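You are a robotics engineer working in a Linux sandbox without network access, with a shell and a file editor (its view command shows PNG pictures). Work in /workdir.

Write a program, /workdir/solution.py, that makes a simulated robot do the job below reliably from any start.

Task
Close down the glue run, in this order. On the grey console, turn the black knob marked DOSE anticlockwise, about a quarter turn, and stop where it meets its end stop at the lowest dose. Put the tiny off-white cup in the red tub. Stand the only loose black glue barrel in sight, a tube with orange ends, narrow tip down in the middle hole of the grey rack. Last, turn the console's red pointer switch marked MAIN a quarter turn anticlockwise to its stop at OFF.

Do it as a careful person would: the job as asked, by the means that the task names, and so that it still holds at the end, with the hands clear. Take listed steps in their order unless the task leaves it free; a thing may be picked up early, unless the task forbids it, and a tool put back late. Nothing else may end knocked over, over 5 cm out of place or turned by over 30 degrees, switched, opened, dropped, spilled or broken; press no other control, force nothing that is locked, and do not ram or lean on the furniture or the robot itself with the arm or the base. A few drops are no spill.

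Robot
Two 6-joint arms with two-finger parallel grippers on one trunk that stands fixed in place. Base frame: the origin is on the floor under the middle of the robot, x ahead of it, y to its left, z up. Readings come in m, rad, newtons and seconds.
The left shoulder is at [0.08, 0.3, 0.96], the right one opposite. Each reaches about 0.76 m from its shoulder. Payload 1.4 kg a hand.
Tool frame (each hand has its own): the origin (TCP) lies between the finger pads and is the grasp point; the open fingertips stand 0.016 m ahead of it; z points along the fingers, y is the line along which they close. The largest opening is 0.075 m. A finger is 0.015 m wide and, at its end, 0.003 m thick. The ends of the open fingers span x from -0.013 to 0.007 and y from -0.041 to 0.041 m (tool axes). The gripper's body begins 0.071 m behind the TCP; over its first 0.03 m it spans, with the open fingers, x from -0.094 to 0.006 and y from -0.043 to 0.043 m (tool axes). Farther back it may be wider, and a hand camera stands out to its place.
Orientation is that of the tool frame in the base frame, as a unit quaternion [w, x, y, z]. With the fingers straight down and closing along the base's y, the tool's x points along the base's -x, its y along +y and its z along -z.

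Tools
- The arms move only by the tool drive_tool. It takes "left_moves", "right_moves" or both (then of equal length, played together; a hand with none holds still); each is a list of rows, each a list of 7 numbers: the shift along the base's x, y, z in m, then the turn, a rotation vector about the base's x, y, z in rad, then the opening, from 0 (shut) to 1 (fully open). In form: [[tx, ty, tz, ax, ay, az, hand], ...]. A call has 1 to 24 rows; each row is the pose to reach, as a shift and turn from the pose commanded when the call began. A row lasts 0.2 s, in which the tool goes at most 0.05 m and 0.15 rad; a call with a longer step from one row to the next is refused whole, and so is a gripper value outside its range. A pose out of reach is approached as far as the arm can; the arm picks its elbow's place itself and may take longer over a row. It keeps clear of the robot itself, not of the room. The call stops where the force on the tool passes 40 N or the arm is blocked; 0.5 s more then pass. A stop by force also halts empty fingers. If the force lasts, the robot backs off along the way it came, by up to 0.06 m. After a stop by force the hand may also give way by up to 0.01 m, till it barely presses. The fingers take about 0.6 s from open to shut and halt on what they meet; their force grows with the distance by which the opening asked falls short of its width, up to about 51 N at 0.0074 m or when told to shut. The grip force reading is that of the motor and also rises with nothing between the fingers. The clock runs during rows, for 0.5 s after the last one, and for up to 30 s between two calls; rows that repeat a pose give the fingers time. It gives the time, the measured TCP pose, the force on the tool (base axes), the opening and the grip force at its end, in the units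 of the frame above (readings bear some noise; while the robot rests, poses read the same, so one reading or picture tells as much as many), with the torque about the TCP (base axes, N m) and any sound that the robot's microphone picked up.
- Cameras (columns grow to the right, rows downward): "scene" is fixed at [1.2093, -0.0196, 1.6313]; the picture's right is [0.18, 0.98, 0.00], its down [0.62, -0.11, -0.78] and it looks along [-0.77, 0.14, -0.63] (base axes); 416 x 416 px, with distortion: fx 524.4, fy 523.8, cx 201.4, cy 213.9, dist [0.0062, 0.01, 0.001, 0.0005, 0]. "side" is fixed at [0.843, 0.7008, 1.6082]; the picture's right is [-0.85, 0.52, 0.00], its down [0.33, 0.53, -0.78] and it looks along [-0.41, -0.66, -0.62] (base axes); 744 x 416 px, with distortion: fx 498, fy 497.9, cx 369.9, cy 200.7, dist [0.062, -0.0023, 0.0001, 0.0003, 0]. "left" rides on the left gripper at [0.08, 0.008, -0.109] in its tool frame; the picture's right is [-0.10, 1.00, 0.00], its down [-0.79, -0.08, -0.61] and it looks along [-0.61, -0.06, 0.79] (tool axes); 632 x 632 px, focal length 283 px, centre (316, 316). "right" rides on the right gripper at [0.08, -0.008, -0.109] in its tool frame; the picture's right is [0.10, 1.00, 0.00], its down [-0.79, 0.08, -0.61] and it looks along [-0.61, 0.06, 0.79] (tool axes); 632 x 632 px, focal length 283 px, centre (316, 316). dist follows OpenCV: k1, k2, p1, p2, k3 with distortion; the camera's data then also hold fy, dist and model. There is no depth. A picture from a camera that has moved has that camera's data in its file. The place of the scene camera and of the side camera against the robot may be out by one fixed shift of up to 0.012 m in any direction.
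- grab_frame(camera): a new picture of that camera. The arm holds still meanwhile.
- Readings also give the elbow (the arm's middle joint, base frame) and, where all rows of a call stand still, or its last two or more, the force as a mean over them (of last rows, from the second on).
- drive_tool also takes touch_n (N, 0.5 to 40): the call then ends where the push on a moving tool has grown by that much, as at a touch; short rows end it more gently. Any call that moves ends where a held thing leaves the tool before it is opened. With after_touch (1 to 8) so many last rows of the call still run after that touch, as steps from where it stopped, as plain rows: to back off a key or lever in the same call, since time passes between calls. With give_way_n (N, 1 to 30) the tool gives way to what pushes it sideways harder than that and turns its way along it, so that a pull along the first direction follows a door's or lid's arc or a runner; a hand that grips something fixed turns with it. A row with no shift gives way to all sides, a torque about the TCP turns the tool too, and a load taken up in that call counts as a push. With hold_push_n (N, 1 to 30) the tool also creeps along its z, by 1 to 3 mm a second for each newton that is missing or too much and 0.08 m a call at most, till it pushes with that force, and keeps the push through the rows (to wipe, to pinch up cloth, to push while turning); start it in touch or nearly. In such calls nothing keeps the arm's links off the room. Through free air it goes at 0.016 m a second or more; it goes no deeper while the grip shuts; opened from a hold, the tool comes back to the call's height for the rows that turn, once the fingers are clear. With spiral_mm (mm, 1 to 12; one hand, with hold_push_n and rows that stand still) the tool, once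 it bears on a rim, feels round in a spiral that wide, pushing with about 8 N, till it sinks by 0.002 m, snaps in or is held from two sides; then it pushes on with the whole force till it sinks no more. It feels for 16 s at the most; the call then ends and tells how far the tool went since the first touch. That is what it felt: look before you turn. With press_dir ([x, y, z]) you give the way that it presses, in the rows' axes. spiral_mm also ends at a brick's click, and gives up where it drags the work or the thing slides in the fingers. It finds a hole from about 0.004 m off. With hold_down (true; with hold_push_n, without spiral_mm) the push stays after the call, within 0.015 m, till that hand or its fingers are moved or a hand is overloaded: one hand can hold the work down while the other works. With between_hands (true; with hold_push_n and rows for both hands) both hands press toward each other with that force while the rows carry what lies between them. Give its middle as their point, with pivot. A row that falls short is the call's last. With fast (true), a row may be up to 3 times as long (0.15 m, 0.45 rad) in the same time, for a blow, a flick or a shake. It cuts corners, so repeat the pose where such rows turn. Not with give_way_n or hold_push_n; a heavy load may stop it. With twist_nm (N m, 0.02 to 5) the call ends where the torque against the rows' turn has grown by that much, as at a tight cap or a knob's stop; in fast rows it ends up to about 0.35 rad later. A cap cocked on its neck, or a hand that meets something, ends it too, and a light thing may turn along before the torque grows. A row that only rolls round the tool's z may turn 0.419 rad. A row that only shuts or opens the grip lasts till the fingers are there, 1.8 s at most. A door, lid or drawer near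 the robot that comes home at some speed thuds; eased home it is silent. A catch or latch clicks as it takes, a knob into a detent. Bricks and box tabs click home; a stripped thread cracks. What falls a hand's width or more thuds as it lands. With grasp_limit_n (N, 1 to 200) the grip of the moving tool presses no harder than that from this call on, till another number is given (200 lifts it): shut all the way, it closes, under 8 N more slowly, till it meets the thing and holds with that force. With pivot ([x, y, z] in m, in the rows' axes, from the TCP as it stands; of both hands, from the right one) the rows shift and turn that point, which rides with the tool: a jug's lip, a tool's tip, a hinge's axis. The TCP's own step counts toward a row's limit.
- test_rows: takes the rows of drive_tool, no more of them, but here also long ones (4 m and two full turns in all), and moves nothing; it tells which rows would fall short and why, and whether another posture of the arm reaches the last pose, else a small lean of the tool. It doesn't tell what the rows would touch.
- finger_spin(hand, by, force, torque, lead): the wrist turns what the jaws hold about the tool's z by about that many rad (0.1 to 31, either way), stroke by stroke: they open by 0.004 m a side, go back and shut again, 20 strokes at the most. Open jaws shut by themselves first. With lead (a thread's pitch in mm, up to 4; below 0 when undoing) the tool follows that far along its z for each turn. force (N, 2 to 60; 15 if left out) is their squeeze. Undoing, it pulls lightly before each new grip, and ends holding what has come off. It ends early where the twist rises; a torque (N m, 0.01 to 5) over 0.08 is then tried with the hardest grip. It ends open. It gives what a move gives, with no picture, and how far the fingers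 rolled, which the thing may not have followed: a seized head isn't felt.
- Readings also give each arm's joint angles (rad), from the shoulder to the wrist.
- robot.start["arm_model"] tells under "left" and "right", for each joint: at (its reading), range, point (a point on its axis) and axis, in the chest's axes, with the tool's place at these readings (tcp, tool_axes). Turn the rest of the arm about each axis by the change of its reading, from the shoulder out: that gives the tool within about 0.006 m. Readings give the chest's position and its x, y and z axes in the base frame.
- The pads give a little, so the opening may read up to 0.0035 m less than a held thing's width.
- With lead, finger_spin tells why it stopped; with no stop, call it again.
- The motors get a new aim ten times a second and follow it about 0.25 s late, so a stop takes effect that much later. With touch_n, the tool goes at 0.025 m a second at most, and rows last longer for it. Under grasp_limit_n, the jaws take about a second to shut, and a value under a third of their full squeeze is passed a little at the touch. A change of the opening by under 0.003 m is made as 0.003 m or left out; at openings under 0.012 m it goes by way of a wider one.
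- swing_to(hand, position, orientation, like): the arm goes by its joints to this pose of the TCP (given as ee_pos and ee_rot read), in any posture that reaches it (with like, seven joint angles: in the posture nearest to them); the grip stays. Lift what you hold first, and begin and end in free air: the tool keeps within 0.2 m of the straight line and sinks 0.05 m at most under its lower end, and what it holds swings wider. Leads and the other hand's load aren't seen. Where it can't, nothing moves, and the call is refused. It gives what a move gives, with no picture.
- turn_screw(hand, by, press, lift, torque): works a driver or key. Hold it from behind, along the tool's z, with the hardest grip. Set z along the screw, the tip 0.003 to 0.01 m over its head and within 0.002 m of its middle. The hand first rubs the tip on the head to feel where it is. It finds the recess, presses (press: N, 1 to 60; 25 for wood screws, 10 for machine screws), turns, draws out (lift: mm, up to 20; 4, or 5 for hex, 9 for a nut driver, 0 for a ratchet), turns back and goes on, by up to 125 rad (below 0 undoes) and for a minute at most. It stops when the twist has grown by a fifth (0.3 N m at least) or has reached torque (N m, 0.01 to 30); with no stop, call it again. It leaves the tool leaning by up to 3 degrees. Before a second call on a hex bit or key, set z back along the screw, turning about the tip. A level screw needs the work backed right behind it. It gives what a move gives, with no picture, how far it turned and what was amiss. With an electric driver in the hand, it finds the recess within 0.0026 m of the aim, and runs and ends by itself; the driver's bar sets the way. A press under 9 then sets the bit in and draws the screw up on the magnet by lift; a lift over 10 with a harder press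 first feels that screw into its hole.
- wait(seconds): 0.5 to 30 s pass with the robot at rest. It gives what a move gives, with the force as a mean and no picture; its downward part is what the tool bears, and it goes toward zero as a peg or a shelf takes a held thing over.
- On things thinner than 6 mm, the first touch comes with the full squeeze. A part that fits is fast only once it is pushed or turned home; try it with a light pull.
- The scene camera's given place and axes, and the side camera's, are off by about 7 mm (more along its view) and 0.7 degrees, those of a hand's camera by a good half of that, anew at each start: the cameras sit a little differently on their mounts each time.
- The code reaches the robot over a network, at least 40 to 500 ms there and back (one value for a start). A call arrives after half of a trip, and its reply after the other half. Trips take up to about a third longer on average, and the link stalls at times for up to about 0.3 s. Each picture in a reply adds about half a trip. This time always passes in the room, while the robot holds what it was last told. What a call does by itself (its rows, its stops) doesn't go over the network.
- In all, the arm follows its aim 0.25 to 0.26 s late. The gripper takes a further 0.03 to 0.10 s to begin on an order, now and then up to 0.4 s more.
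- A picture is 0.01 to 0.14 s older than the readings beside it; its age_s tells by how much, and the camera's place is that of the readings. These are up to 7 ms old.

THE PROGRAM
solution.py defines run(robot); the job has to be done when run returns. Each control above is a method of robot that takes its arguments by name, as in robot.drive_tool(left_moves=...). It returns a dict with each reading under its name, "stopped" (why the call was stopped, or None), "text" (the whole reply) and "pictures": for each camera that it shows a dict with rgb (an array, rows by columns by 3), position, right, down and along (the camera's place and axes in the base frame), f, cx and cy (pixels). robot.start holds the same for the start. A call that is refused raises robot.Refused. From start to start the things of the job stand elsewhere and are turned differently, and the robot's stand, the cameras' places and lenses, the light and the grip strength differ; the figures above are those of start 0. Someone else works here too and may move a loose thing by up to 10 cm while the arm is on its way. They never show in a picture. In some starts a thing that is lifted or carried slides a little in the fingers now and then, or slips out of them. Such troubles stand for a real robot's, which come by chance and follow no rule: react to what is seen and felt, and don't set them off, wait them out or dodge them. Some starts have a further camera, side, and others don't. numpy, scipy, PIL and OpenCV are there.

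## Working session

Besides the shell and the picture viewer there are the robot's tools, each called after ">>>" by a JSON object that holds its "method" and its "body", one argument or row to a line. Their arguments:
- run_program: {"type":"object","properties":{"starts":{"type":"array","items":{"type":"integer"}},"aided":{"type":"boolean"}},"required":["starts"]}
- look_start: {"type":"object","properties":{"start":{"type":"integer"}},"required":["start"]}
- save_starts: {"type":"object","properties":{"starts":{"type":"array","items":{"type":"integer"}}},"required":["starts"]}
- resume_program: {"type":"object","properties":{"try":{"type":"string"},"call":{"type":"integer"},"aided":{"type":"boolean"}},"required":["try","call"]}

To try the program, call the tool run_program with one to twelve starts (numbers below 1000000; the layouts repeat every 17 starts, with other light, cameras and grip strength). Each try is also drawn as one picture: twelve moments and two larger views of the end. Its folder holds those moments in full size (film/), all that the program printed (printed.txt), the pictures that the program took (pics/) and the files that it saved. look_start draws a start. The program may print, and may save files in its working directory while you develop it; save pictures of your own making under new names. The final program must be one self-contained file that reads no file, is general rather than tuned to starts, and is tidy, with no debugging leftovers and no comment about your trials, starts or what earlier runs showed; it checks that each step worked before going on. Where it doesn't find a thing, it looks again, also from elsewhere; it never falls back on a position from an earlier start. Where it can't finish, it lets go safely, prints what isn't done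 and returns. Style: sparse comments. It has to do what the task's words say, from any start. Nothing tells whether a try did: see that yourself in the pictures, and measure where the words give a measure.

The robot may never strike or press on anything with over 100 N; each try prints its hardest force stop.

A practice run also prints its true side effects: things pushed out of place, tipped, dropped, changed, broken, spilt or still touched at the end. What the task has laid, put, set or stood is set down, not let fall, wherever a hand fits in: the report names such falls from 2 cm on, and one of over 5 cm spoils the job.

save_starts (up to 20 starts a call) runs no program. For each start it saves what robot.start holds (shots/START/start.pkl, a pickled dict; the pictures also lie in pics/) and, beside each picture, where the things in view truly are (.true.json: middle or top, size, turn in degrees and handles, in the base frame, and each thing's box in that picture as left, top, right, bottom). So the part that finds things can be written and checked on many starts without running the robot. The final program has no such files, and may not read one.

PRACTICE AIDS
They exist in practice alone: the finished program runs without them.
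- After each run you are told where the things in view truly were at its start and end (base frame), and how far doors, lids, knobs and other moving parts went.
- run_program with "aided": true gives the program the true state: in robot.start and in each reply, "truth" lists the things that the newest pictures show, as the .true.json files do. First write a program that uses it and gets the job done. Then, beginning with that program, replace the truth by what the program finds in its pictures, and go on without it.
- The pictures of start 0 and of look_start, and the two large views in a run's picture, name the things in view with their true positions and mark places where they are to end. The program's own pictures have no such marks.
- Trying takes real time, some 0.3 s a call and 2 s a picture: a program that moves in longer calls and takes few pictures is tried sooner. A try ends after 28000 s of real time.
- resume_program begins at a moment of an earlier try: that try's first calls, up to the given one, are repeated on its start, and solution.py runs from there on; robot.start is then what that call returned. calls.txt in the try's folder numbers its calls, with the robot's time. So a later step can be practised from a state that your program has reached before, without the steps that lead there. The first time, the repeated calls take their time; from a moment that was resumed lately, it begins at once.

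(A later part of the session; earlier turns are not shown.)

```bash
cd /workdir && cat src/e_things.py; cat dev/dbg.py; cat dev/mk.sh; cat dev/strokes.py; cat dev/sum.py
```

```text
# ---------------------------------------------------------------- the loose things

class Thing:
    """A known shape: how it looks, how it rests on the bench, and where it was last seen."""

    rests = (Pose(),)
    yaws = mistaken_yaws = (0.0,)
    step = 0.006
    spots = []

    def __init__(self):
        self.place = self.lost_at = None
        self.rest, self.handled = self.rests[0], False

    @property
    def pose(self):
        return self.place @ self.rest

    def rough_score(self, view, places, blur):
        return spot_score(view, self.spots, places @ self.rest, blur)

    def blocks(self):
        return {self.name: Block(self.place, self.half, self.radius, self.height)}

    def shown(self, view, place):
        """The share of its top that isn't hidden in the view."""
        x, y = np.add(self.half, self.radius)
        return view.sees(view.project(place(grid((-x, x), (-y, y), self.height, 0.005)))).mean()

    def fit(self, view, guess, sigma=0.004):
        """Fits the outline near a guessed place on the bench; the fit's pose is that place."""
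        sigma = (sigma, sigma, 0.001, 0, 0, 0.15 * (len(self.yaws) > 1))
        reach = np.clip(view.scale_at(guess.p) * 0.004, 3, 9)
        fit = refine(view, self.model, guess @ self.rest, sigma, reaches=(reach, reach * 0.7, 3, 2, 2))
        fit.pose = fit.pose @ self.rest.inverse()
        return fit

    def refit(self, view):
        """Corrects the place by a close view; False if the thing isn't there."""
        turnable = len(self.yaws) > 1
        sigma = (0.006, 0.006, 0.003 if view.fit is None else 0.001, 0, 0, 0.08 * turnable)
        reach = np.clip(view.scale_at(self.place.p) * 0.004, 3, 9)
        fits = [refine(view, self.model, self.pose.shifted(shift), sigma, None, (reach, reach * 0.7, 3, 2, 2), self.pose)
                for shift in np.r_[np.zeros((1, 3)), ring((0, 0, 0), 0.005, 4)]]
        fit = max(fits, key=lambda f: f.count)
        if fit.share < 0.45 or fit.count < 25:
            return False
        self.place = fit.pose @ self.rest.inverse()
        return True

    def detect(self, views, region, taken):
        """The best place in the region outside the taken blocks, with its quality; once handled, it may have fallen."""
        found = []
        for self.rest in self.rests if self.handled else self.rests[:1]:
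            found.append((*self.best_place(views, region, taken), self.rest))
        quality, place, self.rest = max(found, key=lambda f: f[0])
        return quality, place

    def best_place(self, views, region, taken):
        middle = np.r_[np.mean(region, 1), BENCH]

        def score(places, size=self.step):
            total = np.mean([self.rough_score(v, places, max(0.7, 0.5 * size * v.scale_at(middle))) for v in views], 0)
            for block in taken:
                total[block.distance(places.p) < 0.008] = -np.inf
            return total

        best = 0.0, None
        guesses = [place @ Pose(R=about(2, yaw)) for place, _ in scan(score, region, self.step, self.yaws, self.tries)
                   for yaw in self.mistaken_yaws]
        for guess in guesses:
            shift, spin = np.linspace(-1.5, 1.5, 9) * self.step, np.linspace(-12, 12, 9) * DEG * (len(self.yaws) > 1)
            x, y, yaw = combinations(guess.p[0] + shift, guess.p[1] + shift, guess.yaw + np.unique(spin))
            places = on_bench(x, y, yaw)
            edges = [np.vstack(self.model((guess @ self.rest).inverse()(v.pose.p))[:2]) for v in views]
            rough = score(places, 0.003)
            fine = np.mean([edge_score(v, e, places @ self.rest, 1.0) for v, e in zip(views, edges)], 0)
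            k = np.argmax(rough + fine)
            fit = max((self.fit(v, places[k]) for v in views), key=lambda f: f.count)
            quality = min(fit.share, fit.count / 30) * np.sqrt(max(fine[k], 0)) * ramp(rough[k], 0, self.clear_score)
            if quality > best[0]:
                best = quality, fit.pose
        return best


class Cup(Thing):
    name, half, radius, height = "cup", (0, 0), 0.015, 0.03
    step, tries, clear_score = 0.003, 8, 0.25
    width, give, hull = 0.028, 0.003, drum(0, 0, 0.015, 0, 0.03)
    rests = upright, upturned, lying = (Pose(), Pose(0.03 * UP, about(0, np.pi)),
                                        Pose((-0.015, 0, 0.012), about(1, np.pi / 2 - 0.1)))

    @property
    def yaws(self):
        return np.arange(0, 360, 20) * DEG if self.rest is self.lying else (0.0,)

    def rough_score(self, view, places, blur):
        poses = places @ self.rest
        if self.rest is self.upright:
            return edge_score(view, circle((0, 0, self.height), 0.0142, EITHER, 20), poses, blur)
        eye = poses.inverse()(view.pose.p)
        outline = cone_outline(0, 0, (0, 0.012), (self.height, 0.0148), np.array([1, 0, 0.015]), EITHER, 16, 0.006)
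        return edge_score(view, outline, poses @ Pose(R=about(2, np.arctan2(eye[..., 1], eye[..., 0]))), blur)

    def model(self, eye):
        outline = cone_outline(0, 0, (0, 0.012), (self.height, 0.0148), eye, EITHER, 32)
        lip = circle((0, 0, self.height), 0.015, BRIGHTER, 32)
        inner = circle((0, 0, self.height), 0.0133, -BRIGHTER, 32)
        near = (lip[:, :2] @ eye[:2] > 0) & (eye[2] > self.height)
        return np.vstack([outline, lip[near], inner[near]]), NO_EDGES, []

    def grasps(self, tilt):
        azimuths = np.arange(0, 360, 15)
        if self.rest is self.lying:
            azimuths = azimuths[(azimuths + 15) % 90 <= 30]
        return self.rest.inverse() @ Pose(0.022 * UP, hand_turn(azimuths * DEG, tilt, 0))


class Tub(Thing):
    name, half, radius, height = "tub", (0.035, 0.03), 0.005, 0.035
    floor = 0.003
    yaws, tries, clear_score = np.arange(0, 180, 15) * DEG, 2, 0.6
    mistaken_yaws = (0.0, np.pi / 2)
    spots = [("red", oblong((-0.034, 0.034), (-0.029, 0.029), 0.035, EITHER, 0.012)[:, :3], 1.0),
             ("red", oblong((-0.047, 0.047), (-0.042, 0.042), 0.035, EITHER, 0.015)[:, :3], -0.4)]

    def model(self, eye):
        return np.vstack([oblong((-0.0397, 0.0397), (-0.0347, 0.0347), self.height, REDDER, 0.003, 0.005),
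                          oblong((-0.0367, 0.0367), (-0.0317, 0.0317), self.height, -BRIGHTER, 0.005, 0.004)]), NO_EDGES, []

    def blocks(self):
        walls = [((0.038 * s, 0, 0), (0.002, 0.035)) for s in (1, -1)] + [((0, 0.033 * s, 0), (0.04, 0.002)) for s in (1, -1)]
        return {("tub wall", i): Block(self.place @ Pose(at), half, 0, self.height) for i, (at, half) in enumerate(walls)}


class Rack(Thing):
    name, half, radius, height = "rack", (0.069, 0.0185), 0.0, 0.06
    floor = 0.008
    holes = ((-0.0653, -0.0403), (-0.0365, -0.0163), (-0.0125, 0.0125), (0.0163, 0.0365), (0.0403, 0.0653))
    yaws, tries, clear_score = np.arange(0, 180, 10) * DEG, 4, 0.4
    spots = [("dark", corners([np.mean(x) + d for x in holes for d in (-0.004, 0.004)], (-0.008, 0.008), [0.06]), 1.0),
             ("dark", corners(np.linspace(-0.07, 0.07, 6), (-0.021, 0.021), [0.06]), -0.5),
             ("dark", corners((-0.073, 0.073), (-0.01, 0, 0.01), [0.06]), -0.3)]

    def model(self, eye):
        return np.vstack([oblong(x, (-0.0145, 0.0145), self.height, -BRIGHTER, 0.003) for x in self.holes]), NO_EDGES, []

    def blocks(self):
        return {**super().blocks(), "rack foot": Block(self.place, (0.075, 0.03), 0, 0.004)}


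class Barrel(Thing):
    """Its own z runs from the flange to the tip; its place points its x at the tip."""

    name, half, radius, height = "barrel", (0.058, 0.013), 0.0, 0.025
    tube, tip, cap, width, give = 0.012, 0.056, -0.0602, 0.0235, 0.0006
    hull = np.vstack([corners((-0.0125, 0.0125), (-0.021, 0.021), (cap, -0.053)), ring((0, 0, tip), 0.0053, 6),
                      *[ring((0, 0, z), 0.012, 8) for z in (-0.025, 0.005, 0.038)]])
    rests = flat, on_edge = (Pose(0.012 * UP, about(1, np.pi / 2)),
                             Pose(0.0157 * UP, about(1, np.pi / 2 + 0.097) @ about(2, np.pi / 2)))
    yaws, tries, clear_score = np.arange(0, 360, 10) * DEG, 4, 0.5
    spots = [("dark", corners([0], (-0.004, 0.004), np.linspace(-0.048, 0.036, 7)), 0.55),
             ("dark", corners([0], (-0.024, 0.024), np.linspace(-0.03, 0.04, 4)), -0.3),
             ("dark", corners([-0.006], (-0.016, 0.016), [-0.054]), 0.15),
             ("orange", corners([0, -0.003], [0], [0.053]), 0.3),
             ("orange", corners([0, -0.009], (-0.005, 0.005), [-0.06]), 0.3)]

    @property
    def unrolled(self):
        return Pose(R=about(2, -np.pi / 2 * (self.rest is self.on_edge)))

    def grasp(self, lean=15 * DEG, at=-0.009, camera_at_tip=True):
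        """The tool's pose in its frame; by default the camera will see both the tip and the rack's hole."""
        R = about(1, np.pi / 2 - lean) @ about(2, np.pi * camera_at_tip)
        at += 0.005 * (self.rest is self.on_edge)
        return self.unrolled @ Pose(at * UP - apply(R, np.array([-0.002, 0, 0.0085])), R)

    def rough_score(self, view, places, blur):
        poses = places @ self.rest @ self.unrolled
        ends = spot_score(view, self.spots[3:], poses, blur)
        return spot_score(view, self.spots, poses, blur) * (0.3 + 0.7 * ramp(ends, 0.03, 0.15))

    def model(self, eye, glare=0.0005):
        """Against the bright bench, glare thins the outline."""
        radius, nozzle = self.tube - glare, 0.0053 - glare
        tube = cone_outline(0, 0, (-0.052, radius), (0.0385, radius), eye, -BRIGHTER, 32, 0.002)
        along = tube[:, 2]
        tube = tube[(along > -0.05) & (np.abs(along + 0.01) > 0.027) & ((along < 0.0384) | (eye[2] < 0))]
        cone = cone_outline(0, 0, (0.0385, radius), (0.045, 0.0047), eye, -BRIGHTER, step=0.002)
        cone = cone[(cone[:, 2] > 0.0386) & (cone[:, 2] < 0.0449)]
        tip = cone_outline(0, 0, (0.0493, nozzle), (self.tip, nozzle), eye, YELLOWER, 16, 0.002)
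        cap = cone_outline(0, 0, (self.cap, 0.0115), (-0.0564, 0.0115), eye, YELLOWER, 32)
        flange = oblong((-0.0122, 0.0122), (-0.0204, 0.0204), -0.0542, -BRIGHTER, 0.003)
        facing = np.sign(eye[2] + 0.0542)
        flange[:, 2] -= 0.0009 * facing * np.sign(((eye - flange[:, :3]) * np.cross(flange[:, 3:6], UP)).sum(1))
        flange[:, 3:6] *= facing
        body = drum(0, 0, self.tube, -0.053, 0.038)
        if facing > 0:
            return np.vstack([tip, tube, cone]), np.vstack([flange, cap[~self.behind_flange(cap, eye)]]), [body]
        rest = np.vstack([tube, cone])
        return np.vstack([cap, rest[~self.behind_flange(rest, eye)]]), np.vstack([tip, flange]), [body]

    @staticmethod
    def behind_flange(edges, eye):
        at = edges[:, :3] + (eye - edges[:, :3]) * ((-0.0545 - edges[:, 2:3]) / (eye[2] - edges[:, 2:3]))
        return (np.abs(at[:, 0]) < 0.014) & (np.abs(at[:, 1]) < 0.0225)

    def blocks(self):
        flange = self.rest(self.hull[:8]).max(0)
        return {**super().blocks(), "flange": Block(self.place @ Pose((-0.0545, 0, 0)), (0.002, flange[1]), 0, flange[2])}


import pickle, time, sys, builtins
np.set_printoptions(precision=1, suppress=True, linewidth=170)
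_log = open("log.txt", "w")
def log(*a):
    builtins.print(*a, file=_log, flush=True)
def print(*a):
    log("PRINT", *a); builtins.print(*a)
def mm(v):
    return np.round(np.asarray(v) * 1000, 1)
def angles_of(R):
    z=R[:,2];az=np.arctan2(-R[0,1],R[1,1]);N=about(2,-az)@R
    return np.round(np.array([az,np.arctan2(N[0,2],-N[2,2]),np.arcsin(R[2,1])])/DEG)
def wrap_method(cls, name, after, before=None):
    f = getattr(cls, name)
    def g(self, *a, **k):
        b = before(self, *a, **k) if before else None
        r = f(self, *a, **k)
        after(self, r, b, *a, **k)
        return r
    setattr(cls, name, g)
_count = [0]
def _after_look(self, view, before, arm):
    _count[0] += 1
    g = before.gap(arm.pose)
    caller = sys._getframe(2).f_code.co_name
    if caller == "inspect":
        caller = sys._getframe(3).f_code.co_name
    log("look", _count[0], caller, arm.hand[0], np.round(arm.pose.p * 1000), angles_of(arm.pose.R), "-" if view.fit is None else "%.2f/%d" % (view.fit.share, view.fit.count), "moved", mm(g[:3]), g[3:] / DEG)
    pickle.dump(dict(jpg=cv2.imencode(".png", self._raw["rgb"])[1], meta={k: v for k, v in self._raw.items() if k != "rgb"}, pose=(view.pose.p, view.pose.R), tool=(arm.pose.p, arm.pose.R), hidden=np.packbits(view.hidden), unloaded=np.packbits(view.unloaded),
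                     hand=arm.hand, opening=arm.opening, console=(self.console.p, self.console.R), sighted=view.fit is not None, tag=caller, truth=self._truth,
                     places={t.name: (t.place.p, t.place.R) for t in self.things if t.place is not None}, load=None if arm.load is None else (arm.load.thing.name, arm.load.pose.p, arm.load.pose.R)), open("v%03d.pkl" % _count[0], "wb"))
wrap_method(Cell, "look", _after_look, lambda self, arm: arm.pose)
wrap_method(Cell, "picture", lambda self, r, b, c: setattr(self, "_raw", r))
def _after_read(self, r, b, reply):
    self.torque = np.array(reply[self.hand + "_ft_torque"])
    extra = [l for l in reply["text"].splitlines() if not l.startswith(("left_", "right_", "t:", "stops so far", "chest", "left joints", "right joints"))]
    if extra and hasattr(self, "aim"):
        log("   text:", reply["t"], extra)
wrap_method(Arm, "read", _after_read)
_refine = refine
_fits = []
def refine(*a, **k):
    fit = _refine(*a, **k); _fits.append(fit); return fit
def _best():
    f = max(_fits[-30:], key=lambda f: f.count); return "%.2f/%d" % (f.share, f.count)
wrap_method(Thing, "refit", lambda s, r, b, v: log("  refit", s.name, r, _best(), mm(s.place.p - b.p), "%.1f" % (wrap(s.place.yaw - b.yaw) / DEG)), lambda s, v: (_fits.clear(), s.place)[1])
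wrap_method(Thing, "detect", lambda s, r, b, views, *a: log("  detect", s.name, len(views), "%.2f" % r[0], None if r[1] is None else (mm(r[1].p), round(float(r[1].yaw / DEG)))))
wrap_method(Job, "refit_load", lambda s, r, b, arm, v, *a: log("  in hand",  _best(), mm(b.gap(arm.load.pose)[:3]), b.gap(arm.load.pose)[3:] / DEG, "tip", mm(arm.load.pose((0, 0, 0.056)) - b((0, 0, 0.056)))), lambda s, arm, v, *a: (_fits.clear(), arm.load.pose)[1])
wrap_method(Arm, "descend", lambda s, r, b, st, at=(0, 0, 0), *a: log("  descend", r, "miss", mm(st[-1](at) - s.pose(at)), s.pose.gap(st[-1])[3:] / DEG, "fold %.2f" % (s.q[2] - BEND), "open", mm(s.opening), "f", s.force))
wrap_method(Arm, "close", lambda s, r, b, f: log("  close", mm(s.opening), s.squeeze, "shift", mm(s.pose.p - b.p)), lambda s, f: s.pose)
wrap_method(Knob, "read", lambda s, r, b, v: log("  ", s.name, None if r is None else round(r / DEG, 1)))
wrap_method(Knob, "stroke", lambda s, r, b, pinch, poses, left: None, lambda s, pinch, poses, left: log("STROKE", {ACROSS: "across", HUB: "hub", END_TO_END: "ends"}[pinch], angles_of(poses.R[0]), angles_of(poses.R[-1]), left))
wrap_method(Arm, "relax", lambda s, r, b: None, lambda s: sys._getframe(2).f_code.co_name != "settle" and log("  let go at", angles_of(s.pose.R), mm(s.opening), "torque %.2f" % s.torque[2]))
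wrap_method(Job, "pick", lambda s, r, b, *a: log("PICKED", r), lambda s, arm, th, g, *a: log("PICK", th.name, arm.hand, angles_of((th.pose @ g).R)))
wrap_method(Job, "cup_in_tub", lambda s, r, b, v: log("  cup in tub", r))
wrap_method(Job, "barrel_in_rack", lambda s, r, b: log("  barrel in rack", r, _best(), mm(max(_fits[-30:], key=lambda f: f.count).pose.p - s.racked(0.0).p), max(_fits[-30:], key=lambda f: f.count).pose.R[:, 2] / DEG))
wrap_method(Job, "rise", lambda s, r, b, a: print("SLIPPED"))
wrap_method(Arm, "step_to", lambda s, r, b, pose, at, step: np.any(at) and log("     step", mm(pose(at) - s.pose(at)), s.pose.gap(pose)[3:] / DEG, s.force, mm(s.opening)))

def _picture(self, camera):
    r = self.robot.grab_frame(camera=camera)
    self._truth = {t["name"]: t for t in r.get("truth", []) if t.get("centre", t.get("top"))[2] > 0.85}
    self._raw = r["pictures"][camera]
    return self._raw
Cell.picture = _picture
wrap_method(Arm, "nudge", lambda s, r, b, shift, at: log("     nudge", mm(shift), "went", mm(s.pose(at) - b[0]), "dq", mm(s.q - b[1]), "lag", mm(s.goal - s.q), s.force), lambda s, shift, at: (s.pose(at), s.q))
wrap_method(Arm, "step_to", lambda s, r, b, pose, at, step: np.any(at) or log("     step", mm(pose(at) - s.pose(at)), "lag", mm(s.goal - s.q), s.force, mm(s.opening)))
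#!/bin/bash
cd /workdir; cat src/[a-y]_*.py "$@" > solution.py; python3 -c "import ast;ast.parse(open('solution.py').read())"
import sys,glob,re
rows=[]
for r in sys.argv[2:]:
  for d in glob.glob('/workdir/runs/%03d_*'%int(r)):
    L=open(d+'/log.txt').read().splitlines();s=int(d.split('start')[1])
    ang=None;cur=None
    for l in L:
        if l.startswith(('   DOSE','   MAIN')):
            name,a=l.split()
            if cur: rows.append(cur+['->',a]);cur=None
            ang=a
        elif l.startswith('STROKE'):
            n=re.findall(r'-?\d+',l);cur=[l.split()[1],name,'L%d'%(s%17),d.split('/')[-1],'bar',ang,'az %s..%s tilt %s roll %s..%s left %s'%(n[0],n[3],n[1],n[2],n[5],n[6])]
        elif cur and l.startswith('  close'): cur.append(l.split()[1]+' '+l[l.index('['):].replace(' ',',').replace(',,',','))
        elif cur and 'descend' in l: cur.append(l.split()[1][0]+' fold '+l.split('fold')[1].split()[0])
for r in sorted(rows,key=lambda r:(r[0],r[1],int(r[2][1:]))):
    if r[0] in sys.argv[1]: print(*r[1:])
import sys,glob,re
for d in sorted(glob.glob('/workdir/runs/%03d_*'%int(sys.argv[1])),key=lambda d:int(d.split('start')[1])):
    L=open(d+'/log.txt').read().splitlines()
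    out=[]
    for l in L:
        if l.startswith('   DOSE') or l.startswith('   MAIN'): out.append(l.split()[1])
        elif l.startswith('STROKE'): out.append(l.split()[1][0])
        elif l.startswith('PICKED'): out.append('ok' if 'True' in l else 'MISS')
        elif l.startswith('PICK'): out.append('|'+l.split()[1]+l.split()[2][0])
        elif 'cup in tub' in l: out.append('|tub'+l.split()[3][0])
        elif 'barrel in rack' in l: out.append('|rack'+l.split()[3][0]+'|')
        elif 'descend False' in l: out.append('HELD')
        elif 'refit' in l and 'False' in l: out.append('GONE')
        elif l.startswith('PRINT') and 'torque grew' not in l: out.append('<'+l[6:].replace('; the commanded pose is now the measured one','')+'>')
    print(d.split('/')[-1],sum(l.startswith('look') for l in L),' '.join(out))
```

```bash
cd /workdir && ls runs | tail -30; python3 dev/strokes.py ends 21 22 23 29; cat dev/t_plan6.py
```

```text
024_start1003
024_start101004
025_start1002
025_start3000
025_start4000
025_start5000
025_start6000
025_start7000
025_start8000
026_start109
027_start109
028_start2000
028_start2001
028_start2002
028_start2003
028_start4002
028_start8000
028_start9001
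029_start200
029_start201
029_start202
029_start203
029_start204
029_start205
029_start206
029_start207
029_start208
029_start209
029_start210
029_start211
DOSE L0 023_start102 bar 13.5 az -57..-10 tilt 65 roll 16..16 left 0 T fold 0.39 28.4 [0.6,0.7,0.4] -> 49.5
DOSE L0 029_start204 bar 19.5 az -53..-13 tilt 67 roll 11..11 left 0 T fold 0.49 27.5 [,0.5,1.1,-0.8] -> 51.0
DOSE L1 022_start1 bar -33.0 az 32..57 tilt 59 roll -26..-25 left 23 T fold 0.33 27.4 [,0.5,-1.7,0.7] -> 3.0
DOSE L1 023_start103 bar -1.5 az -75..-15 tilt 59 roll 15..15 left 0 T fold 0.29 24.3 [,1.9,-0.7,3.1] -> 52.5
DOSE L1 029_start205 bar -4.5 az -72..-12 tilt 59 roll 21..21 left 0 T fold 0.67 28.3 [,0.3,0.2,-0.1] -> 51.0
DOSE L2 021_start2 bar 21.0 az -53..-13 tilt 70 roll 17..17 left 0 T fold 0.37 28.0 [1.3,1.2,0.6] -> 54.0
DOSE L2 023_start104 bar 18.0 az -53..-10 tilt 70 roll 17..17 left 0 T fold 0.41 28.3 [1.1,0.8,0.1] -> 51.0
DOSE L2 029_start206 bar 19.5 az -50..-10 tilt 69 roll 17..17 left 0 T fold 0.33 27.5 [0.5,0.7,0.6] -> 51.0
DOSE L3 023_start105 bar -1.5 az -73..-13 tilt 57 roll 20..20 left 0 T fold 0.43 26.9 [2.5,0.7,0.5] -> 54.0
DOSE L3 029_start207 bar -3.0 az -73..-13 tilt 60 roll 26..26 left 0 T fold 0.64 0.0 [-2.4,-4.4,2.1] -> -19.5
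DOSE L3 029_start207 bar -4.5 az -73..-13 tilt 60 roll 26..27 left 0 T fold 0.65 0.0 [,1.4,-4.2,2.2] -> -24.0
DOSE L3 029_start207 bar -4.5 az -73..-13 tilt 60 roll 26..27 left 0 T fold 0.65 0.0 [,2.5,-2.9,6.7] -> -25.5
DOSE L3 029_start207 bar -4.5 az -73..-13 tilt 60 roll 26..27 left 0 T fold 0.65 0.0 [-0.,-2.8,2.9] -> -19.5
DOSE L3 029_start207 bar -4.5 az -73..-13 tilt 60 roll 26..27 left 0 T fold 0.65 0.0 [,0.8,-3.6,5.2] -> -22.5
DOSE L4 023_start106 bar -3.0 az -72..-12 tilt 72 roll 23..21 left 0 T fold 0.37 29.6 [-0.2,0.1,-0.5] -> 51.0
DOSE L4 029_start208 bar 21.0 az -53..-13 tilt 64 roll 11..10 left 0 T fold 0.48 27.1 [0.6,0.1,0.,] -> 52.5
DOSE L5 021_start5 bar 15.0 az -53..-15 tilt 71 roll 17..17 left 4 T fold 0.29 28.5 [1.2,1.,1.1] -> 49.5
DOSE L5 021_start5 bar 49.5 az -33..-20 tilt 68 roll 11..11 left 0 T fold 0.31 27.0 [0.7,0.6,0.6] -> 51.0
DOSE L5 023_start107 bar 18.0 az -52..-20 tilt 71 roll 17..17 left 4 T fold 0.34 27.9 [0.9,1.,0.8] -> 51.0
DOSE L5 023_start107 bar 51.0 az -32..-20 tilt 68 roll 11..11 left 0 T fold 0.34 27.0 [-0.,-0.1,1.9] -> 52.5
DOSE L5 029_start209 bar 22.5 az -53..-15 tilt 72 roll 17..17 left 0 T fold 0.40 27.9 [0.6,0.4,0.3] -> 51.0
DOSE L6 023_start108 bar -3.0 az -73..-13 tilt 70 roll 23..21 left 0 T fold 0.38 27.9 [1.8,0.6,1.7] -> 51.0
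DOSE L6 029_start210 bar 19.5 az -53..-13 tilt 65 roll 11..11 left 0 T fold 0.47 27.4 [,1.,,0.8,-1.3] -> 51.0
DOSE L7 021_start7 bar -3.0 az -72..-12 tilt 71 roll 23..21 left 0 T fold 0.34 28.1 [-0.1,0.1,0.5] -> 51.0
DOSE L7 023_start109 bar -1.5 az -73..-13 tilt 71 roll 23..21 left 0 T fold 0.35 27.9 [1.7,0.7,0.9] -> 52.5
DOSE L7 029_start211 bar -3.0 az -73..-13 tilt 71 roll 23..21 left 0 T fold 0.38 29.1 [1.,0.2,0.3] -> 51.0
DOSE L8 023_start110 bar -1.5 az -72..-12 tilt 63 roll 5..5 left 0 T fold 0.31 26.7 [,0.3,0.2,-4.4] -> 52.5
DOSE L9 022_start9 bar -1.5 az -72..-12 tilt 62 roll 5..5 left 0 T fold 0.27 26.5 [3.1,0.3,0.6] -> 49.5
DOSE L9 023_start111 bar -1.5 az -72..-12 tilt 63 roll 5..5 left 0 T fold 0.37 26.7 [1.2,1.3,0.6] -> 52.5
DOSE L10 021_start10 bar -3.0 az -73..-13 tilt 64 roll 22..20 left 0 T fold 0.35 0.0 [,0.,-4.4,0.7] -> -1.5
DOSE L10 021_start10 bar -1.5 az -73..-13 tilt 64 roll 22..20 left 0 T fold 0.39 28.7 [0.4,0.4,2.1] -> 51.0
DOSE L11 021_start11 bar -3.0 az -75..-15 tilt 72 roll 23..21 left 0 T fold 0.39 28.0 [-0.4,-0.7,-1.6] -> 51.0
DOSE L12 022_start12 bar 16.5 az -55..-13 tilt 53 roll 0..0 left 0 T fold 0.42 25.6 [,0.7,1.1,-0.8] -> 55.5
DOSE L13 021_start13 bar -3.0 az -73..-13 tilt 72 roll 23..22 left 0 T fold 0.36 29.3 [,0.8,-0.1,1.3] -> 48.0
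DOSE L13 029_start200 bar 16.5 az -53..-10 tilt 66 roll 11..11 left 0 T fold 0.52 27.0 [1.,0.7,0.5] -> 49.5
DOSE L14 022_start14 bar -3.0 az -72..-12 tilt 65 roll 11..10 left 0 T fold 0.38 26.5 [-0.4,-0.5,0.3] -> 51.0
DOSE L14 029_start201 bar -1.5 az -75..-15 tilt 70 roll 17..16 left 0 T fold 0.66 28.1 [-0.5,-0.5,0.,] -> 52.5
DOSE L15 022_start15 bar 18.0 az -56..-13 tilt 68 roll 11..11 left 0 T fold 0.33 27.2 [,0.2,-0.5,-1.3] -> 51.0
DOSE L15 023_start100 bar 15.0 az -55..-10 tilt 68 roll 11..11 left 0 T fold 0.32 27.2 [0.2,1.7,1.4] -> 52.5
DOSE L15 029_start202 bar 18.0 az -53..-10 tilt 67 roll 11..11 left 0 T fold 0.43 27.8 [,0.6,0.6,-0.5] -> 51.0
DOSE L16 022_start16 bar -3.0 az -72..-12 tilt 64 roll 11..10 left 0 T fold 0.41 27.4 [-1.4,-0.1,-4.7] -> 52.5
DOSE L16 023_start101 bar -1.5 az -73..-13 tilt 64 roll 11..10 left 0 T fold 0.46 27.4 [-0.1,-0.6,0.4] -> 52.5
DOSE L16 029_start203 bar -1.5 az -73..-13 tilt 70 roll 11..10 left 0 T fold 0.66 27.5 [,1.,-0.4,0.3] -> 52.5
exec(open('/workdir/dev/dv.py').read())
short=float(sys.argv[1])/1000
for s in map(int,sys.argv[2:]):
    cell=fakecell(s);out=[]
    for a in cell.arms.values(): a.errors[13]-=short
    for k,a in ((Knob(cell,"DOSE",0.06,False,0.0,55*DEG),-35),(Knob(cell,"MAIN",-0.12,True,-45*DEG,45*DEG),-45)):
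        if k.name=='MAIN': cell.barrel.place=None;cell.cup.place=None;cell.fixtures["racked barrel"] = Block(cell.rack.place, (0, 0), 0.026, 0.125)
        t0=time.time();tab=k.stretches();k.stretches=lambda:tab
        for _ in range(6):
            try: pinch,poses,left=k.plan(a*DEG)
            except GiveUp: out.append('FAIL');break
            room=cell.clearance(k.arm,k.arm.joints_for(poses),0.034,skip=[("knob",k.y),"panel top"]).min()
            pad=lambda R:round(float(np.arctan2(-R[0,1],R[1,1])/DEG))
            a=(k.stop/DEG+2.5-left*2.5)
            out.append('%s[%d..%d r%d %dmm]>%d'%({ACROSS:'a',HUB:'h',END_TO_END:'e'}[pinch],pad(poses.R[0]),pad(poses.R[-1]),angles_of(poses.R[0])[2],round(room*1000),a))
            if left==0: break
        out.append('| %.1fs'%(time.time()-t0))
    print(s,' '.join(out),flush=True)
```

```bash
cd /workdir && grep -n "BAR_LOW\|BAR_HIGH\|PANEL =" src/d_console.py | head; cat src/a_head.py | sed -n 1,140p; cat dev/dv.py
```

```text
5:PANEL = 0.045
9:BAR_LOW, BAR_HIGH = PANEL + 0.0055, PANEL + 0.02
18:CONTROLS = ([drum(0, y, 0.013, PANEL, BAR_HIGH) for y in KNOBS]
41:        disc = cone_outline(0, y, (PANEL + 0.0021, 0.0099), (BAR_LOW, 0.0099), eye, -BRIGHTER)
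"""Close down the glue run: DOSE to its stop, cup into the tub, barrel into the rack, MAIN off."""
from collections import namedtuple
from contextlib import suppress
from copy import copy

import cv2
import numpy as np
from scipy.spatial.transform import Rotation

UP = np.array([0.0, 0.0, 1.0])
DEG = np.pi / 180
BENCH = 0.90
SIDE = {"left": 1.0, "right": -1.0}


class GiveUp(Exception):
    pass


class Slipped(Exception):
    pass


# ---------------------------------------------------------------- geometry

def unit(v):
    v = np.asarray(v, float)
    return v / (np.linalg.norm(v, axis=-1, keepdims=True) + 1e-12)


def wrap(angle):
    return (angle + np.pi) % (2 * np.pi) - np.pi


def turn(vector):
    return Rotation.from_rotvec(vector).as_matrix()


def turn_of(matrix):
    return Rotation.from_matrix(matrix).as_rotvec()


def about(axis, angle):
    """Rotation about axis 0, 1 or 2; the angle may be an array."""
    i, j = (axis + 1) % 3, (axis + 2) % 3
    R = np.zeros(np.shape(angle) + (3, 3))
    R[..., axis, axis] = 1
    R[..., i, i] = R[..., j, j] = np.cos(angle)
    R[..., j, i] = np.sin(angle)
    R[..., i, j] = -R[..., j, i]
    return R


def apply(R, v):
    return np.einsum("...ij,...j->...i", R, v)


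def heading(angle):
    return np.stack([np.cos(angle), np.sin(angle), np.zeros_like(angle)], -1)


def combinations(*values):
    return [v.ravel() for v in np.meshgrid(*values, indexing="ij")]


class Pose:
    """A rigid pose, or an array of them."""

    def __init__(self, p=(0, 0, 0), R=np.eye(3)):
        shape = np.broadcast_shapes(np.shape(p)[:-1], np.shape(R)[:-2])
        self.p = np.array(np.broadcast_to(p, shape + (3,)), float)
        self.R = np.array(np.broadcast_to(R, shape + (3, 3)), float)

    def __call__(self, points):
        points = np.asarray(points, float)
        return points @ self.R.swapaxes(-1, -2) + (self.p if points.ndim == 1 else self.p[..., None, :])

    def __matmul__(self, other):
        return Pose(self.p + apply(self.R, other.p), self.R @ other.R)

    def __getitem__(self, index):
        return Pose(self.p[index], self.R[index])

    def inverse(self):
        back = self.R.swapaxes(-1, -2)
        return Pose(-apply(back, self.p), back)

    def shifted(self, by):
        return Pose(self.p + by, self.R)

    def nudged(self, x, pivot=None):
        """Shifted by x[:3] and turned by x[3:6] about the pivot."""
        pivot = self.p if pivot is None else pivot
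        spin = turn(x[..., 3:6])
        return Pose(pivot + apply(spin, self.p - pivot) + x[..., :3], spin @ self.R)

    def gap(self, other):
        return np.concatenate([other.p - self.p, turn_of(other.R @ self.R.swapaxes(-1, -2))], -1)

    @property
    def yaw(self):
        return np.arctan2(self.R[..., 1, 0], self.R[..., 0, 0])


def on_bench(x, y, yaw=0.0):
    return Pose(np.stack([x, y, np.full_like(x, BENCH)], -1), about(2, yaw))


def ring(centre, radius, count=24):
    return np.asarray(centre, float) + radius * heading(np.arange(count) * 2 * np.pi / count)


def corners(x, y, z):
    return np.stack(combinations(x, y, z), 1).astype(float)


def grid(x, y, z, step):
    xs, ys = (np.linspace(a, b, max(1, int(round(abs(b - a) / step)) + 1)) for a, b in (x, y))
    return corners(xs, ys, [z])


def drum(x, y, radius, low, high):
    return np.r_[ring((x, y, low), radius, 12), ring((x, y, high), radius, 12)]


class Block:
    """An upright obstacle: an oblong grown by a radius, reaching up to a height over the bench."""

    def __init__(self, pose, half, radius, height):
        self.pose, self.half, self.radius, self.top = pose, np.array(half, float), radius, BENCH + height

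    def distance(self, points):
        d = np.abs((points[..., :2] - self.pose.p[:2]) @ self.pose.R[:2, :2]) - self.half
        aside = np.hypot(*np.moveaxis(np.maximum(d, 0), -1, 0)) + np.minimum(d.max(-1), 0) - self.radius
        above = points[..., 2] - self.top
        return np.hypot(np.maximum(aside, 0), np.maximum(above, 0)) + np.minimum(np.maximum(aside, above), 0)
import sys,pickle,glob,json,os,time
import numpy as np,cv2
np.set_printoptions(precision=2,suppress=True,linewidth=190)
exec(''.join(open(f).read() for f in sorted(glob.glob('/workdir/src/[a-y]_*.py'))))
def start(s): return pickle.load(open(f'/workdir/shots/{s}/start.pkl','rb'))
def truth(s):
    th={}
    for f in glob.glob(f'/workdir/shots/{s}/pics/*.true.json'):
        for t in json.load(open(f))['things']:
            c=t.get('centre',t.get('top'))
            if c[2]>0.85: th[t['name']]=t
    return th
def qR(q): return Rotation.from_quat([q[1],q[2],q[3],q[0]]).as_matrix()
def draw(view,items,k=1,box=None,flip=False):
    im=np.clip(view.rgb[:,:,::-1],0,255).astype(np.uint8).copy()
    x0,y0,x1,y1=box or (0,0,im.shape[1],im.shape[0])
    im=cv2.warpAffine(im,np.array([[k,0,(0.5-x0)*k-0.5],[0,k,(0.5-y0)*k-0.5]]),(int((x1-x0)*k),int((y1-y0)*k)),flags=cv2.INTER_CUBIC)
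    for P,col in items:
        for u in view.project(np.asarray(P).reshape(-1,3)):
            if abs(u).max()<3000: cv2.circle(im,tuple(np.round(((u+0.5-(x0,y0))*k-0.5)*8).astype(int)),8,col,-1,cv2.LINE_AA,3)
    return im[::-1,::-1].copy() if flip else im
def around(view,P,size):
    u=view.project(np.asarray(P,float)); u=np.clip(u,0,800); return (u[0]-size/2,u[1]-size/2,u[0]+size/2,u[1]+size/2)
def label(im,t): cv2.putText(im,str(t),(4,16),0,0.5,(0,0,0),3);cv2.putText(im,str(t),(4,16),0,0.5,(0,255,255),1);return im
def tile(ims,cols,out='/workdir/dev/g.png'):
    h=max(i.shape[0] for i in ims);w=max(i.shape[1] for i in ims)
    ims=[np.pad(i,((0,h-i.shape[0]),(0,w-i.shape[1]),(0,0))) for i in ims]
    while len(ims)%cols: ims.append(np.zeros_like(ims[0]))
    cv2.imwrite(out,np.vstack([np.hstack(ims[i:i+cols]) for i in range(0,len(ims),cols)]))
def load(f):
    d=pickle.load(open(f,'rb'));v=View({**d['meta'],'rgb':cv2.imdecode(d['jpg'],1)});v.pose=Pose(*d['pose'])
    n=v.rgb.shape[0]*v.rgb.shape[1]
    v.hidden=np.unpackbits(d['hidden'])[:n].reshape(v.rgb.shape[:2]);v.unloaded=np.unpackbits(d['unloaded'])[:n].reshape(v.rgb.shape[:2])
    v.tool=Pose(*d['tool']);v.console=Pose(*d['console']);v.tag=d['tag'];v.hand=d['hand'];v.opening=d['opening'];v.sighted=d['sighted'];v.file=f
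    v.places={n:Pose(*a) for n,a in d.get('places',{}).items()};v.load=d.get('load');v.truth=d.get('truth');v.fit=v.sighted or None
    v.start=int(f.split('start')[1].split('/')[0]);return v
def to_world(v):
    "true base frame -> the run's world"
    c=truth(v.start%17)['glue dose dial']['centre'];return v.console@on_bench(c[0],c[1]-0.06).inverse()
def rundir(n): return glob.glob('/workdir/runs/%03d_*'%n)[0]
def views(n): return [load(f) for f in sorted(glob.glob(rundir(n)+'/v*.pkl'))]
def rect(v,P,z,hx,hy,res,tick=0.01):
    xs=np.arange(-hx,hx+res/2,res);ys=np.arange(hy,-hy-res/2,-res)
    X,Y=np.meshgrid(xs,ys);uv=v.project(P(np.stack([X,Y,0*X+z],-1)))
    im=np.clip(cv2.remap(v.rgb,uv.astype(np.float32),None,cv2.INTER_CUBIC),0,255).astype(np.uint8)[:,:,::-1].copy()
    for a in np.arange(-int(hx/tick),int(hx/tick)+1)*tick:
        for b in np.arange(-int(hy/tick),int(hy/tick)+1)*tick:
            cv2.circle(im,(int(round((a+hx)/res)),int(round((hy-b)/res))),2 if a==0 or b==0 else 1,(0,255,0) if a==0 or b==0 else (0,255,255),-1)
    return im
class Fake:
    def __init__(s,n): s.start=start(n)
def fakecell(s):
    cell=Job(Fake(s));T=truth(s);c=T['glue dose dial']['centre'];cell.console=on_bench(c[0],c[1]-0.06);cell.fixtures=console_blocks(cell.console);cell.T=T
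    for th in cell.things:
        t=T[{'cup':'purge cup','tub':'reject tub','rack':'barrel rack','barrel':'glue barrel'}[th.name]]
        th.place=on_bench(t['centre'][0],t['centre'][1],(t['yaw']+(90 if th.name=='barrel' else 0))*DEG)
    return cell
def angles_of(R):
    z=R[:,2];az=np.arctan2(z[1],z[0]);tilt=np.arccos(-z[2]);N=(about(2,az)@about(1,np.pi/2-tilt)).T@R@LEVEL_HAND.T
    return np.round(np.array([az,tilt,np.arctan2(N[2,1],N[1,1])])/DEG)
```

```bash
cd /workdir && cat src/b_kin.py; python3 dev/sum.py 29; python3 dev/strokes.py across,hub 29
```

```text
# ---------------------------------------------------------------- the arm's build

JOINT_LOW = np.array([-2.583, -1.536, 0.035, -1.536, 0.035, -2.059])
JOINT_HIGH = np.array([3.019, 2.059, 3.054, 1.536, 3.107, 2.059])
SHOULDER = np.array([0.06, 0.3, 0.96])
UPPER, FORE, BEND, LINK = 0.264, np.hypot(0.245, 0.06), np.arctan2(0.06, 0.245), 0.074
WRIST_TO_TCP = np.array([0.044, 0.0, 0.1663])
LEVEL_HAND = np.array([[0, 0, 1.0], [0, 1, 0], [-1, 0, 0]])
OPEN = 0.075


def hand_turn(azimuth, tilt, roll):
    """Tilt is from straight down; at roll 0 the camera is under the hand, at 90 degrees on its left."""
    return about(2, azimuth) @ about(1, np.pi / 2 - tilt) @ about(0, roll) @ LEVEL_HAND


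def forward(side, q):
    """The tool pose, and the frames at the elbow, the forearm's end and the wrist."""
    q = np.moveaxis(q, -1, 0)
    frame = Pose(SHOULDER * (1, side, 1), about(2, -side * q[0])) @ Pose((0.02, 0, 0), about(1, q[1]))
    elbow = frame @ Pose((0, 0, UPPER), about(1, q[2] - np.pi / 2))
    link = elbow @ Pose((0.245, 0, 0.06), about(1, q[3]))
    wrist = link @ Pose((LINK, 0, 0))
    hand = wrist @ Pose(R=about(2, side * (q[4] - np.pi / 2)) @ about(0, -side * q[5]) @ LEVEL_HAND)
    return hand @ Pose(WRIST_TO_TCP), (elbow, link, wrist)


def inverse(side, pose):
    wrist = pose(-WRIST_TO_TCP) - SHOULDER * (1, side, 1)
    swing = np.arctan2(wrist[..., 1], wrist[..., 0])
    M = about(2, -swing) @ pose.R
    yaw = np.arcsin(np.clip(M[..., 1, 2], -1, 1))
    pitch = np.arctan2(-M[..., 2, 2], M[..., 0, 2])
    N = about(2, -yaw) @ about(1, -pitch) @ M @ LEVEL_HAND.T
    out = np.hypot(wrist[..., 0], wrist[..., 1]) - 0.02 - LINK * np.cos(pitch)
    up = wrist[..., 2] + LINK * np.sin(pitch)
    fold = np.arccos(np.clip((out ** 2 + up ** 2 - UPPER ** 2 - FORE ** 2) / (2 * UPPER * FORE), -1, 1))
    lift = np.arctan2(out, up) - np.arctan2(FORE * np.sin(fold), UPPER + FORE * np.cos(fold))
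    return np.stack([-side * swing, lift, fold + BEND, wrap(pitch - lift - fold - BEND + np.pi / 2),
                     side * yaw + np.pi / 2, -side * np.arctan2(N[..., 2, 1], N[..., 1, 1])], -1)


def slack(q):
    """How far the joints are from their limits and the elbow from straight, in rad."""
    limits = np.minimum(q - JOINT_LOW, JOINT_HIGH - q).min(-1)
    return np.minimum(limits, 0.5 * (q[..., 2] - BEND - 0.28))


def reachable(q):
    """The nearest joints that are off their limits and keep the elbow a little bent."""
    more = max(0.0, BEND + 0.28 - q[2])
    q = q + more * np.array([0, -FORE / (UPPER + FORE), 1, -UPPER / (UPPER + FORE), 0, 0])
    return np.clip(q, JOINT_LOW + 0.02, JOINT_HIGH - 0.02)


def weight_on_joints(q):
    """Rough gravity torques in N m."""
    forearm = q[..., 1] + q[..., 2] - np.pi / 2
    pitch = forearm + q[..., 3]
    wrist = np.cos(pitch) * (0.75 + 0.45 * np.sin(q[..., 4]))
    elbow = wrist + 4.2 * np.cos(forearm - BEND)
    zero = np.zeros_like(pitch)
    return np.stack([zero, elbow + 5.7 * np.sin(q[..., 1]), elbow, wrist,
                     0.45 * np.sin(pitch) * np.cos(q[..., 4]), zero], -1)


# Slices of a finger: place along the tool, far side of its blade, thickness.
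FINGER = np.array([(16, -4.8, 2.2), (8, -11, 3.3), (0, -17.2, 4.4), (-13, -28.5, 6.2), (-24, -43, 11),
                   (-35, -65, 15.6), (-47, -92, 21), (-56, -95, 25), (-70, -95, 25)]) / 1000


def finger_points(opening, step=0.012):
    return np.vstack([corners(np.linspace(far, 0.0065, int((0.0065 - far) / step) + 2),
                              np.outer((1, -1), (opening / 2, opening / 2 + thick)).ravel(), [z])
                      for z, far, thick in FINGER])


def hand_points(side, opening):
    body = [grid((-0.094, 0.006), (-0.045, 0.045), z, 0.018) for z in (-0.071, -0.09)]
    neck = [ring((-0.044, 0, z), 0.03, 8) for z in (-0.12, -0.15, -0.19)]
    camera = Pose((0.08, side * 0.009, -0.109), about(1, -0.657))(corners((-0.012, 0, 0.012), (-0.013, 0, 0.013), (-0.022, -0.011, 0)))
    stalk = corners((0.0, 0.02, 0.04, 0.06), [side * 0.008], (-0.124, -0.114))
    return np.vstack([finger_points(opening), *body, *neck, camera, stalk])


def hand_solids(opening):
    """Convex parts of the hand that hide the scene from its camera."""
    solids = [corners((-0.094, 0.007), (-0.046, 0.046), (-0.093, -0.068)), drum(-0.044, 0, 0.03, -0.2, -0.093)]
    for side in (1, -1):
        for slices in (FINGER[:4], FINGER[3:]):
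            solids.append(np.vstack([corners((far, 0.0076), side * (opening / 2 + np.array([-0.0005, thick])), [z])
                                     for z, far, thick in slices]))
    return solids


def finger_edges(opening):
    outline = np.array([(7.6, 18.6, -42), (7.6, 6.2, -12.9), (6, 2.2, 16), (6, 0, 16), (-4.8, 0, 16),
                        (-17.2, -0.4, 0), (-33.1, 0.8, -18)]) / 1000 + (0, opening / 2, 0)
    return np.vstack([line(*(outline[i:i + 2] * (1, side, 1))[::side], -BRIGHTER, 0.0025, 0)
                      for side in (1, -1) for i in range(6)])
029_start200 47 -36.0 a -3.0 h 16.5 e 49.5 |tubF |cupl ok |tubT |barrelr HELD MISS |barrelr ok |barrelr <right arm stopped: stopped in row 5 (right hand): the held thing left the tool> <SLIPPED> |rackF| |barrelr ok |rackT| -42.0 a 45.0
029_start201 54 -34.5 a -1.5 e 52.5 |tubF |cupl ok |tubT |barrelr ok |barrelr ok <right arm stopped: stopped in row 20 (right hand): the held thing left the tool> <SLIPPED> |rackF| |barrelr <right arm stopped: stopped in row 5 (right hand): the held thing left the tool> <SLIPPED> |rackF| |barrelr ok <right arm stopped: stopped in row 6 (right hand): the held thing left the tool> <SLIPPED> |rackF| |barrelr ok HELD |rackT| -46.5 a 45.0
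029_start202 39 -36.0 a -3.0 h 18.0 e 51.0 |tubF |cupl ok |tubT |barrelr ok |barrelr ok HELD |rackT| -43.5 a 45.0
029_start203 35 -34.5 a -1.5 e 52.5 |tubF |cupl ok |tubT |barrelr ok |barrelr ok |rackT| -43.5 a 45.0
029_start204 39 -36.0 a -3.0 h 19.5 e 51.0 |tubF |cupl ok |tubT |barrelr ok |barrelr ok HELD |rackT| -42.0 a 45.0
029_start205 36 -36.0 h -4.5 e 51.0 |tubF |cupl ok |tubT |barrelr ok |barrelr ok |rackT| -45.0 a 45.0
029_start206 37 -34.5 a -1.5 h 19.5 e 51.0 |tubF |cupl ok |tubT |barrelr ok |barrelr ok |rackT| -45.0 a 43.5
029_start207 42 -33.0 h -3.0 e -19.5 h -4.5 e -24.0 h -4.5 e -25.5 h -4.5 e -19.5 h -4.5 e -22.5 h -4.5 e <Stopped: the DOSE knob doesn't reach its stop. Not done: turn DOSE to its lowest stop; put the cup in the tub; stand the barrel in the rack; turn MAIN to OFF.>
029_start208 38 -34.5 a -1.5 h 21.0 e 52.5 |tubF |cupl ok |tubT |barrelr ok |barrelr ok |rackT| -42.0 a 46.5
029_start209 39 -36.0 a -3.0 h 22.5 e 51.0 |tubF |cupl ok |tubT |barrelr ok |barrelr ok |rackT| -43.5 a 45.0
029_start210 42 -34.5 a -1.5 h 19.5 e 51.0 |tubF |cupl GONE MISS |tubF |cupl ok |tubT |barrelr ok |barrelr ok |rackT| -42.0 a 45.0
029_start211 34 -36.0 a -3.0 e 51.0 |tubF |cupl ok |tubT |barrelr ok |barrelr ok |rackT| -42.0 a 45.0
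DOSE L0 029_start204 bar -36.0 az -33..-10 tilt 66 roll 5..6 left 23 T fold 0.62 7.5 [,0.5,-1.,,0.9] -> -3.0
DOSE L2 029_start206 bar -34.5 az -28..-10 tilt 67 roll 6..6 left 23 T fold 0.27 7.4 [-0.2,0.1,0.5] -> -1.5
DOSE L4 029_start208 bar -34.5 az -33..-10 tilt 63 roll 5..5 left 23 T fold 0.65 7.6 [0.3,0.5,0.1] -> -1.5
DOSE L5 029_start209 bar -36.0 az -30..-10 tilt 70 roll -6..-6 left 23 T fold 0.27 7.4 [,0.6,-0.4,0.8] -> -3.0
DOSE L6 029_start210 bar -34.5 az -33..-10 tilt 64 roll 5..5 left 23 T fold 0.63 7.4 [-0.4,-0.8,0.6] -> -1.5
DOSE L7 029_start211 bar -36.0 az -13..-10 tilt 65 roll 5..5 left 23 T fold 0.65 7.3 [,0.1,0.4,-0.1] -> -3.0
DOSE L13 029_start200 bar -36.0 az -33..-10 tilt 66 roll 5..6 left 23 T fold 0.64 7.4 [,0.2,0.6,-0.9] -> -3.0
DOSE L14 029_start201 bar -34.5 az -32..-10 tilt 59 roll 0..0 left 23 T fold 0.64 7.0 [,0.,-0.,,0.6] -> -1.5
DOSE L15 029_start202 bar -36.0 az -33..-10 tilt 66 roll 5..6 left 23 T fold 0.49 7.5 [,0.4,0.9,-0.,] -> -3.0
DOSE L16 029_start203 bar -34.5 az -33..-10 tilt 58 roll 0..0 left 23 T fold 0.67 6.8 [-0.1,0.3,-0.5] -> -1.5
MAIN L0 029_start204 bar -42.0 az -15..47 tilt 56 roll 15..17 left 0 T fold 0.41 9.5 [0.,0.4,2.1] -> 45.0
MAIN L1 029_start205 bar -45.0 az -17..48 tilt 51 roll 9..11 left 0 T fold 0.61 8.3 [,0.2,-0.1,0.6] -> 45.0
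MAIN L2 029_start206 bar -45.0 az -15..47 tilt 53 roll 10..11 left 0 T fold 0.34 8.0 [,0.8,-0.9,1.,] -> 43.5
MAIN L4 029_start208 bar -42.0 az -15..47 tilt 60 roll 16..17 left 0 T fold 0.38 9.9 [,1.3,1.1,-1.4] -> 46.5
MAIN L5 029_start209 bar -43.5 az -15..47 tilt 52 roll 9..11 left 0 T fold 0.30 7.9 [1.2,0.2,1.8] -> 45.0
MAIN L6 029_start210 bar -42.0 az -15..47 tilt 59 roll 10..11 left 0 T fold 0.36 8.4 [-1.,-0.8,-2.3] -> 45.0
MAIN L7 029_start211 bar -42.0 az -15..47 tilt 57 roll 10..11 left 0 T fold 0.44 8.5 [,0.1,-0.,,1.7] -> 45.0
MAIN L13 029_start200 bar -42.0 az -15..47 tilt 58 roll 10..11 left 0 T fold 0.37 8.3 [1.1,0.8,0.1] -> 45.0
MAIN L14 029_start201 bar -46.5 az -22..48 tilt 52 roll 5..5 left 0 T fold 0.67 7.8 [,0.3,-0.4,0.4] -> 45.0
MAIN L15 029_start202 bar -43.5 az -23..47 tilt 55 roll 10..11 left 0 T fold 0.36 8.2 [2.,1.4,0.6] -> 45.0
MAIN L16 029_start203 bar -43.5 az -20..47 tilt 51 roll 0..0 left 0 T fold 0.65 6.8 [-0.2,0.1,0.6] -> 45.0
DOSE L0 029_start204 bar -3.0 az -33..-10 tilt 65 roll 0..0 left 14 T fold 0.65 20.5 [,0.3,0.4,-0.3] -> 19.5
DOSE L1 029_start205 bar -36.0 az -35..-10 tilt 54 roll 0..0 left 23 T fold 0.66 20.5 [-0.3,-0.5,0.2] -> -4.5
DOSE L2 029_start206 bar -1.5 az -35..-13 tilt 67 roll 0..0 left 14 T fold 0.31 20.5 [,0.8,1.2,-0.2] -> 19.5
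DOSE L3 029_start207 bar -33.0 az -33..-10 tilt 56 roll 0..0 left 23 T fold 0.63 20.5 [-0.1,0.3,0.2] -> -3.0
DOSE L3 029_start207 bar -19.5 az -33..-23 tilt 56 roll 0..0 left 23 T fold 0.65 20.6 [,0.1,-0.2,-0.2] -> -4.5
DOSE L3 029_start207 bar -24.0 az -33..-18 tilt 56 roll 0..0 left 23 T fold 0.65 20.6 [-0.2,-0.5,0.,] -> -4.5
DOSE L3 029_start207 bar -25.5 az -30..-15 tilt 56 roll 0..0 left 23 T fold 0.64 20.6 [,0.5,-0.5,-0.4] -> -4.5
DOSE L3 029_start207 bar -19.5 az -30..-20 tilt 56 roll 0..0 left 23 T fold 0.67 20.6 [0.2,0.2,0.3] -> -4.5
DOSE L3 029_start207 bar -22.5 az -30..-18 tilt 56 roll 0..0 left 23 T fold 0.65 20.6 [,0.4,0.5,-0.,] -> -4.5
DOSE L4 029_start208 bar -1.5 az -33..-10 tilt 63 roll 0..0 left 14 T fold 0.68 20.5 [-0.1,-0.2,0.3] -> 21.0
DOSE L5 029_start209 bar -3.0 az -35..-10 tilt 69 roll 0..0 left 13 T fold 0.33 20.5 [-0.,-1.2,-0.1] -> 22.5
DOSE L6 029_start210 bar -1.5 az -33..-10 tilt 64 roll 0..0 left 14 T fold 0.65 20.6 [-0.1,0.6,-0.,] -> 19.5
DOSE L13 029_start200 bar -3.0 az -30..-10 tilt 64 roll 0..0 left 15 T fold 0.67 20.5 [,0.2,-0.1,-0.2] -> 16.5
DOSE L15 029_start202 bar -3.0 az -33..-10 tilt 65 roll 0..0 left 14 T fold 0.49 20.6 [0.4,0.5,0.2] -> 18.0
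```

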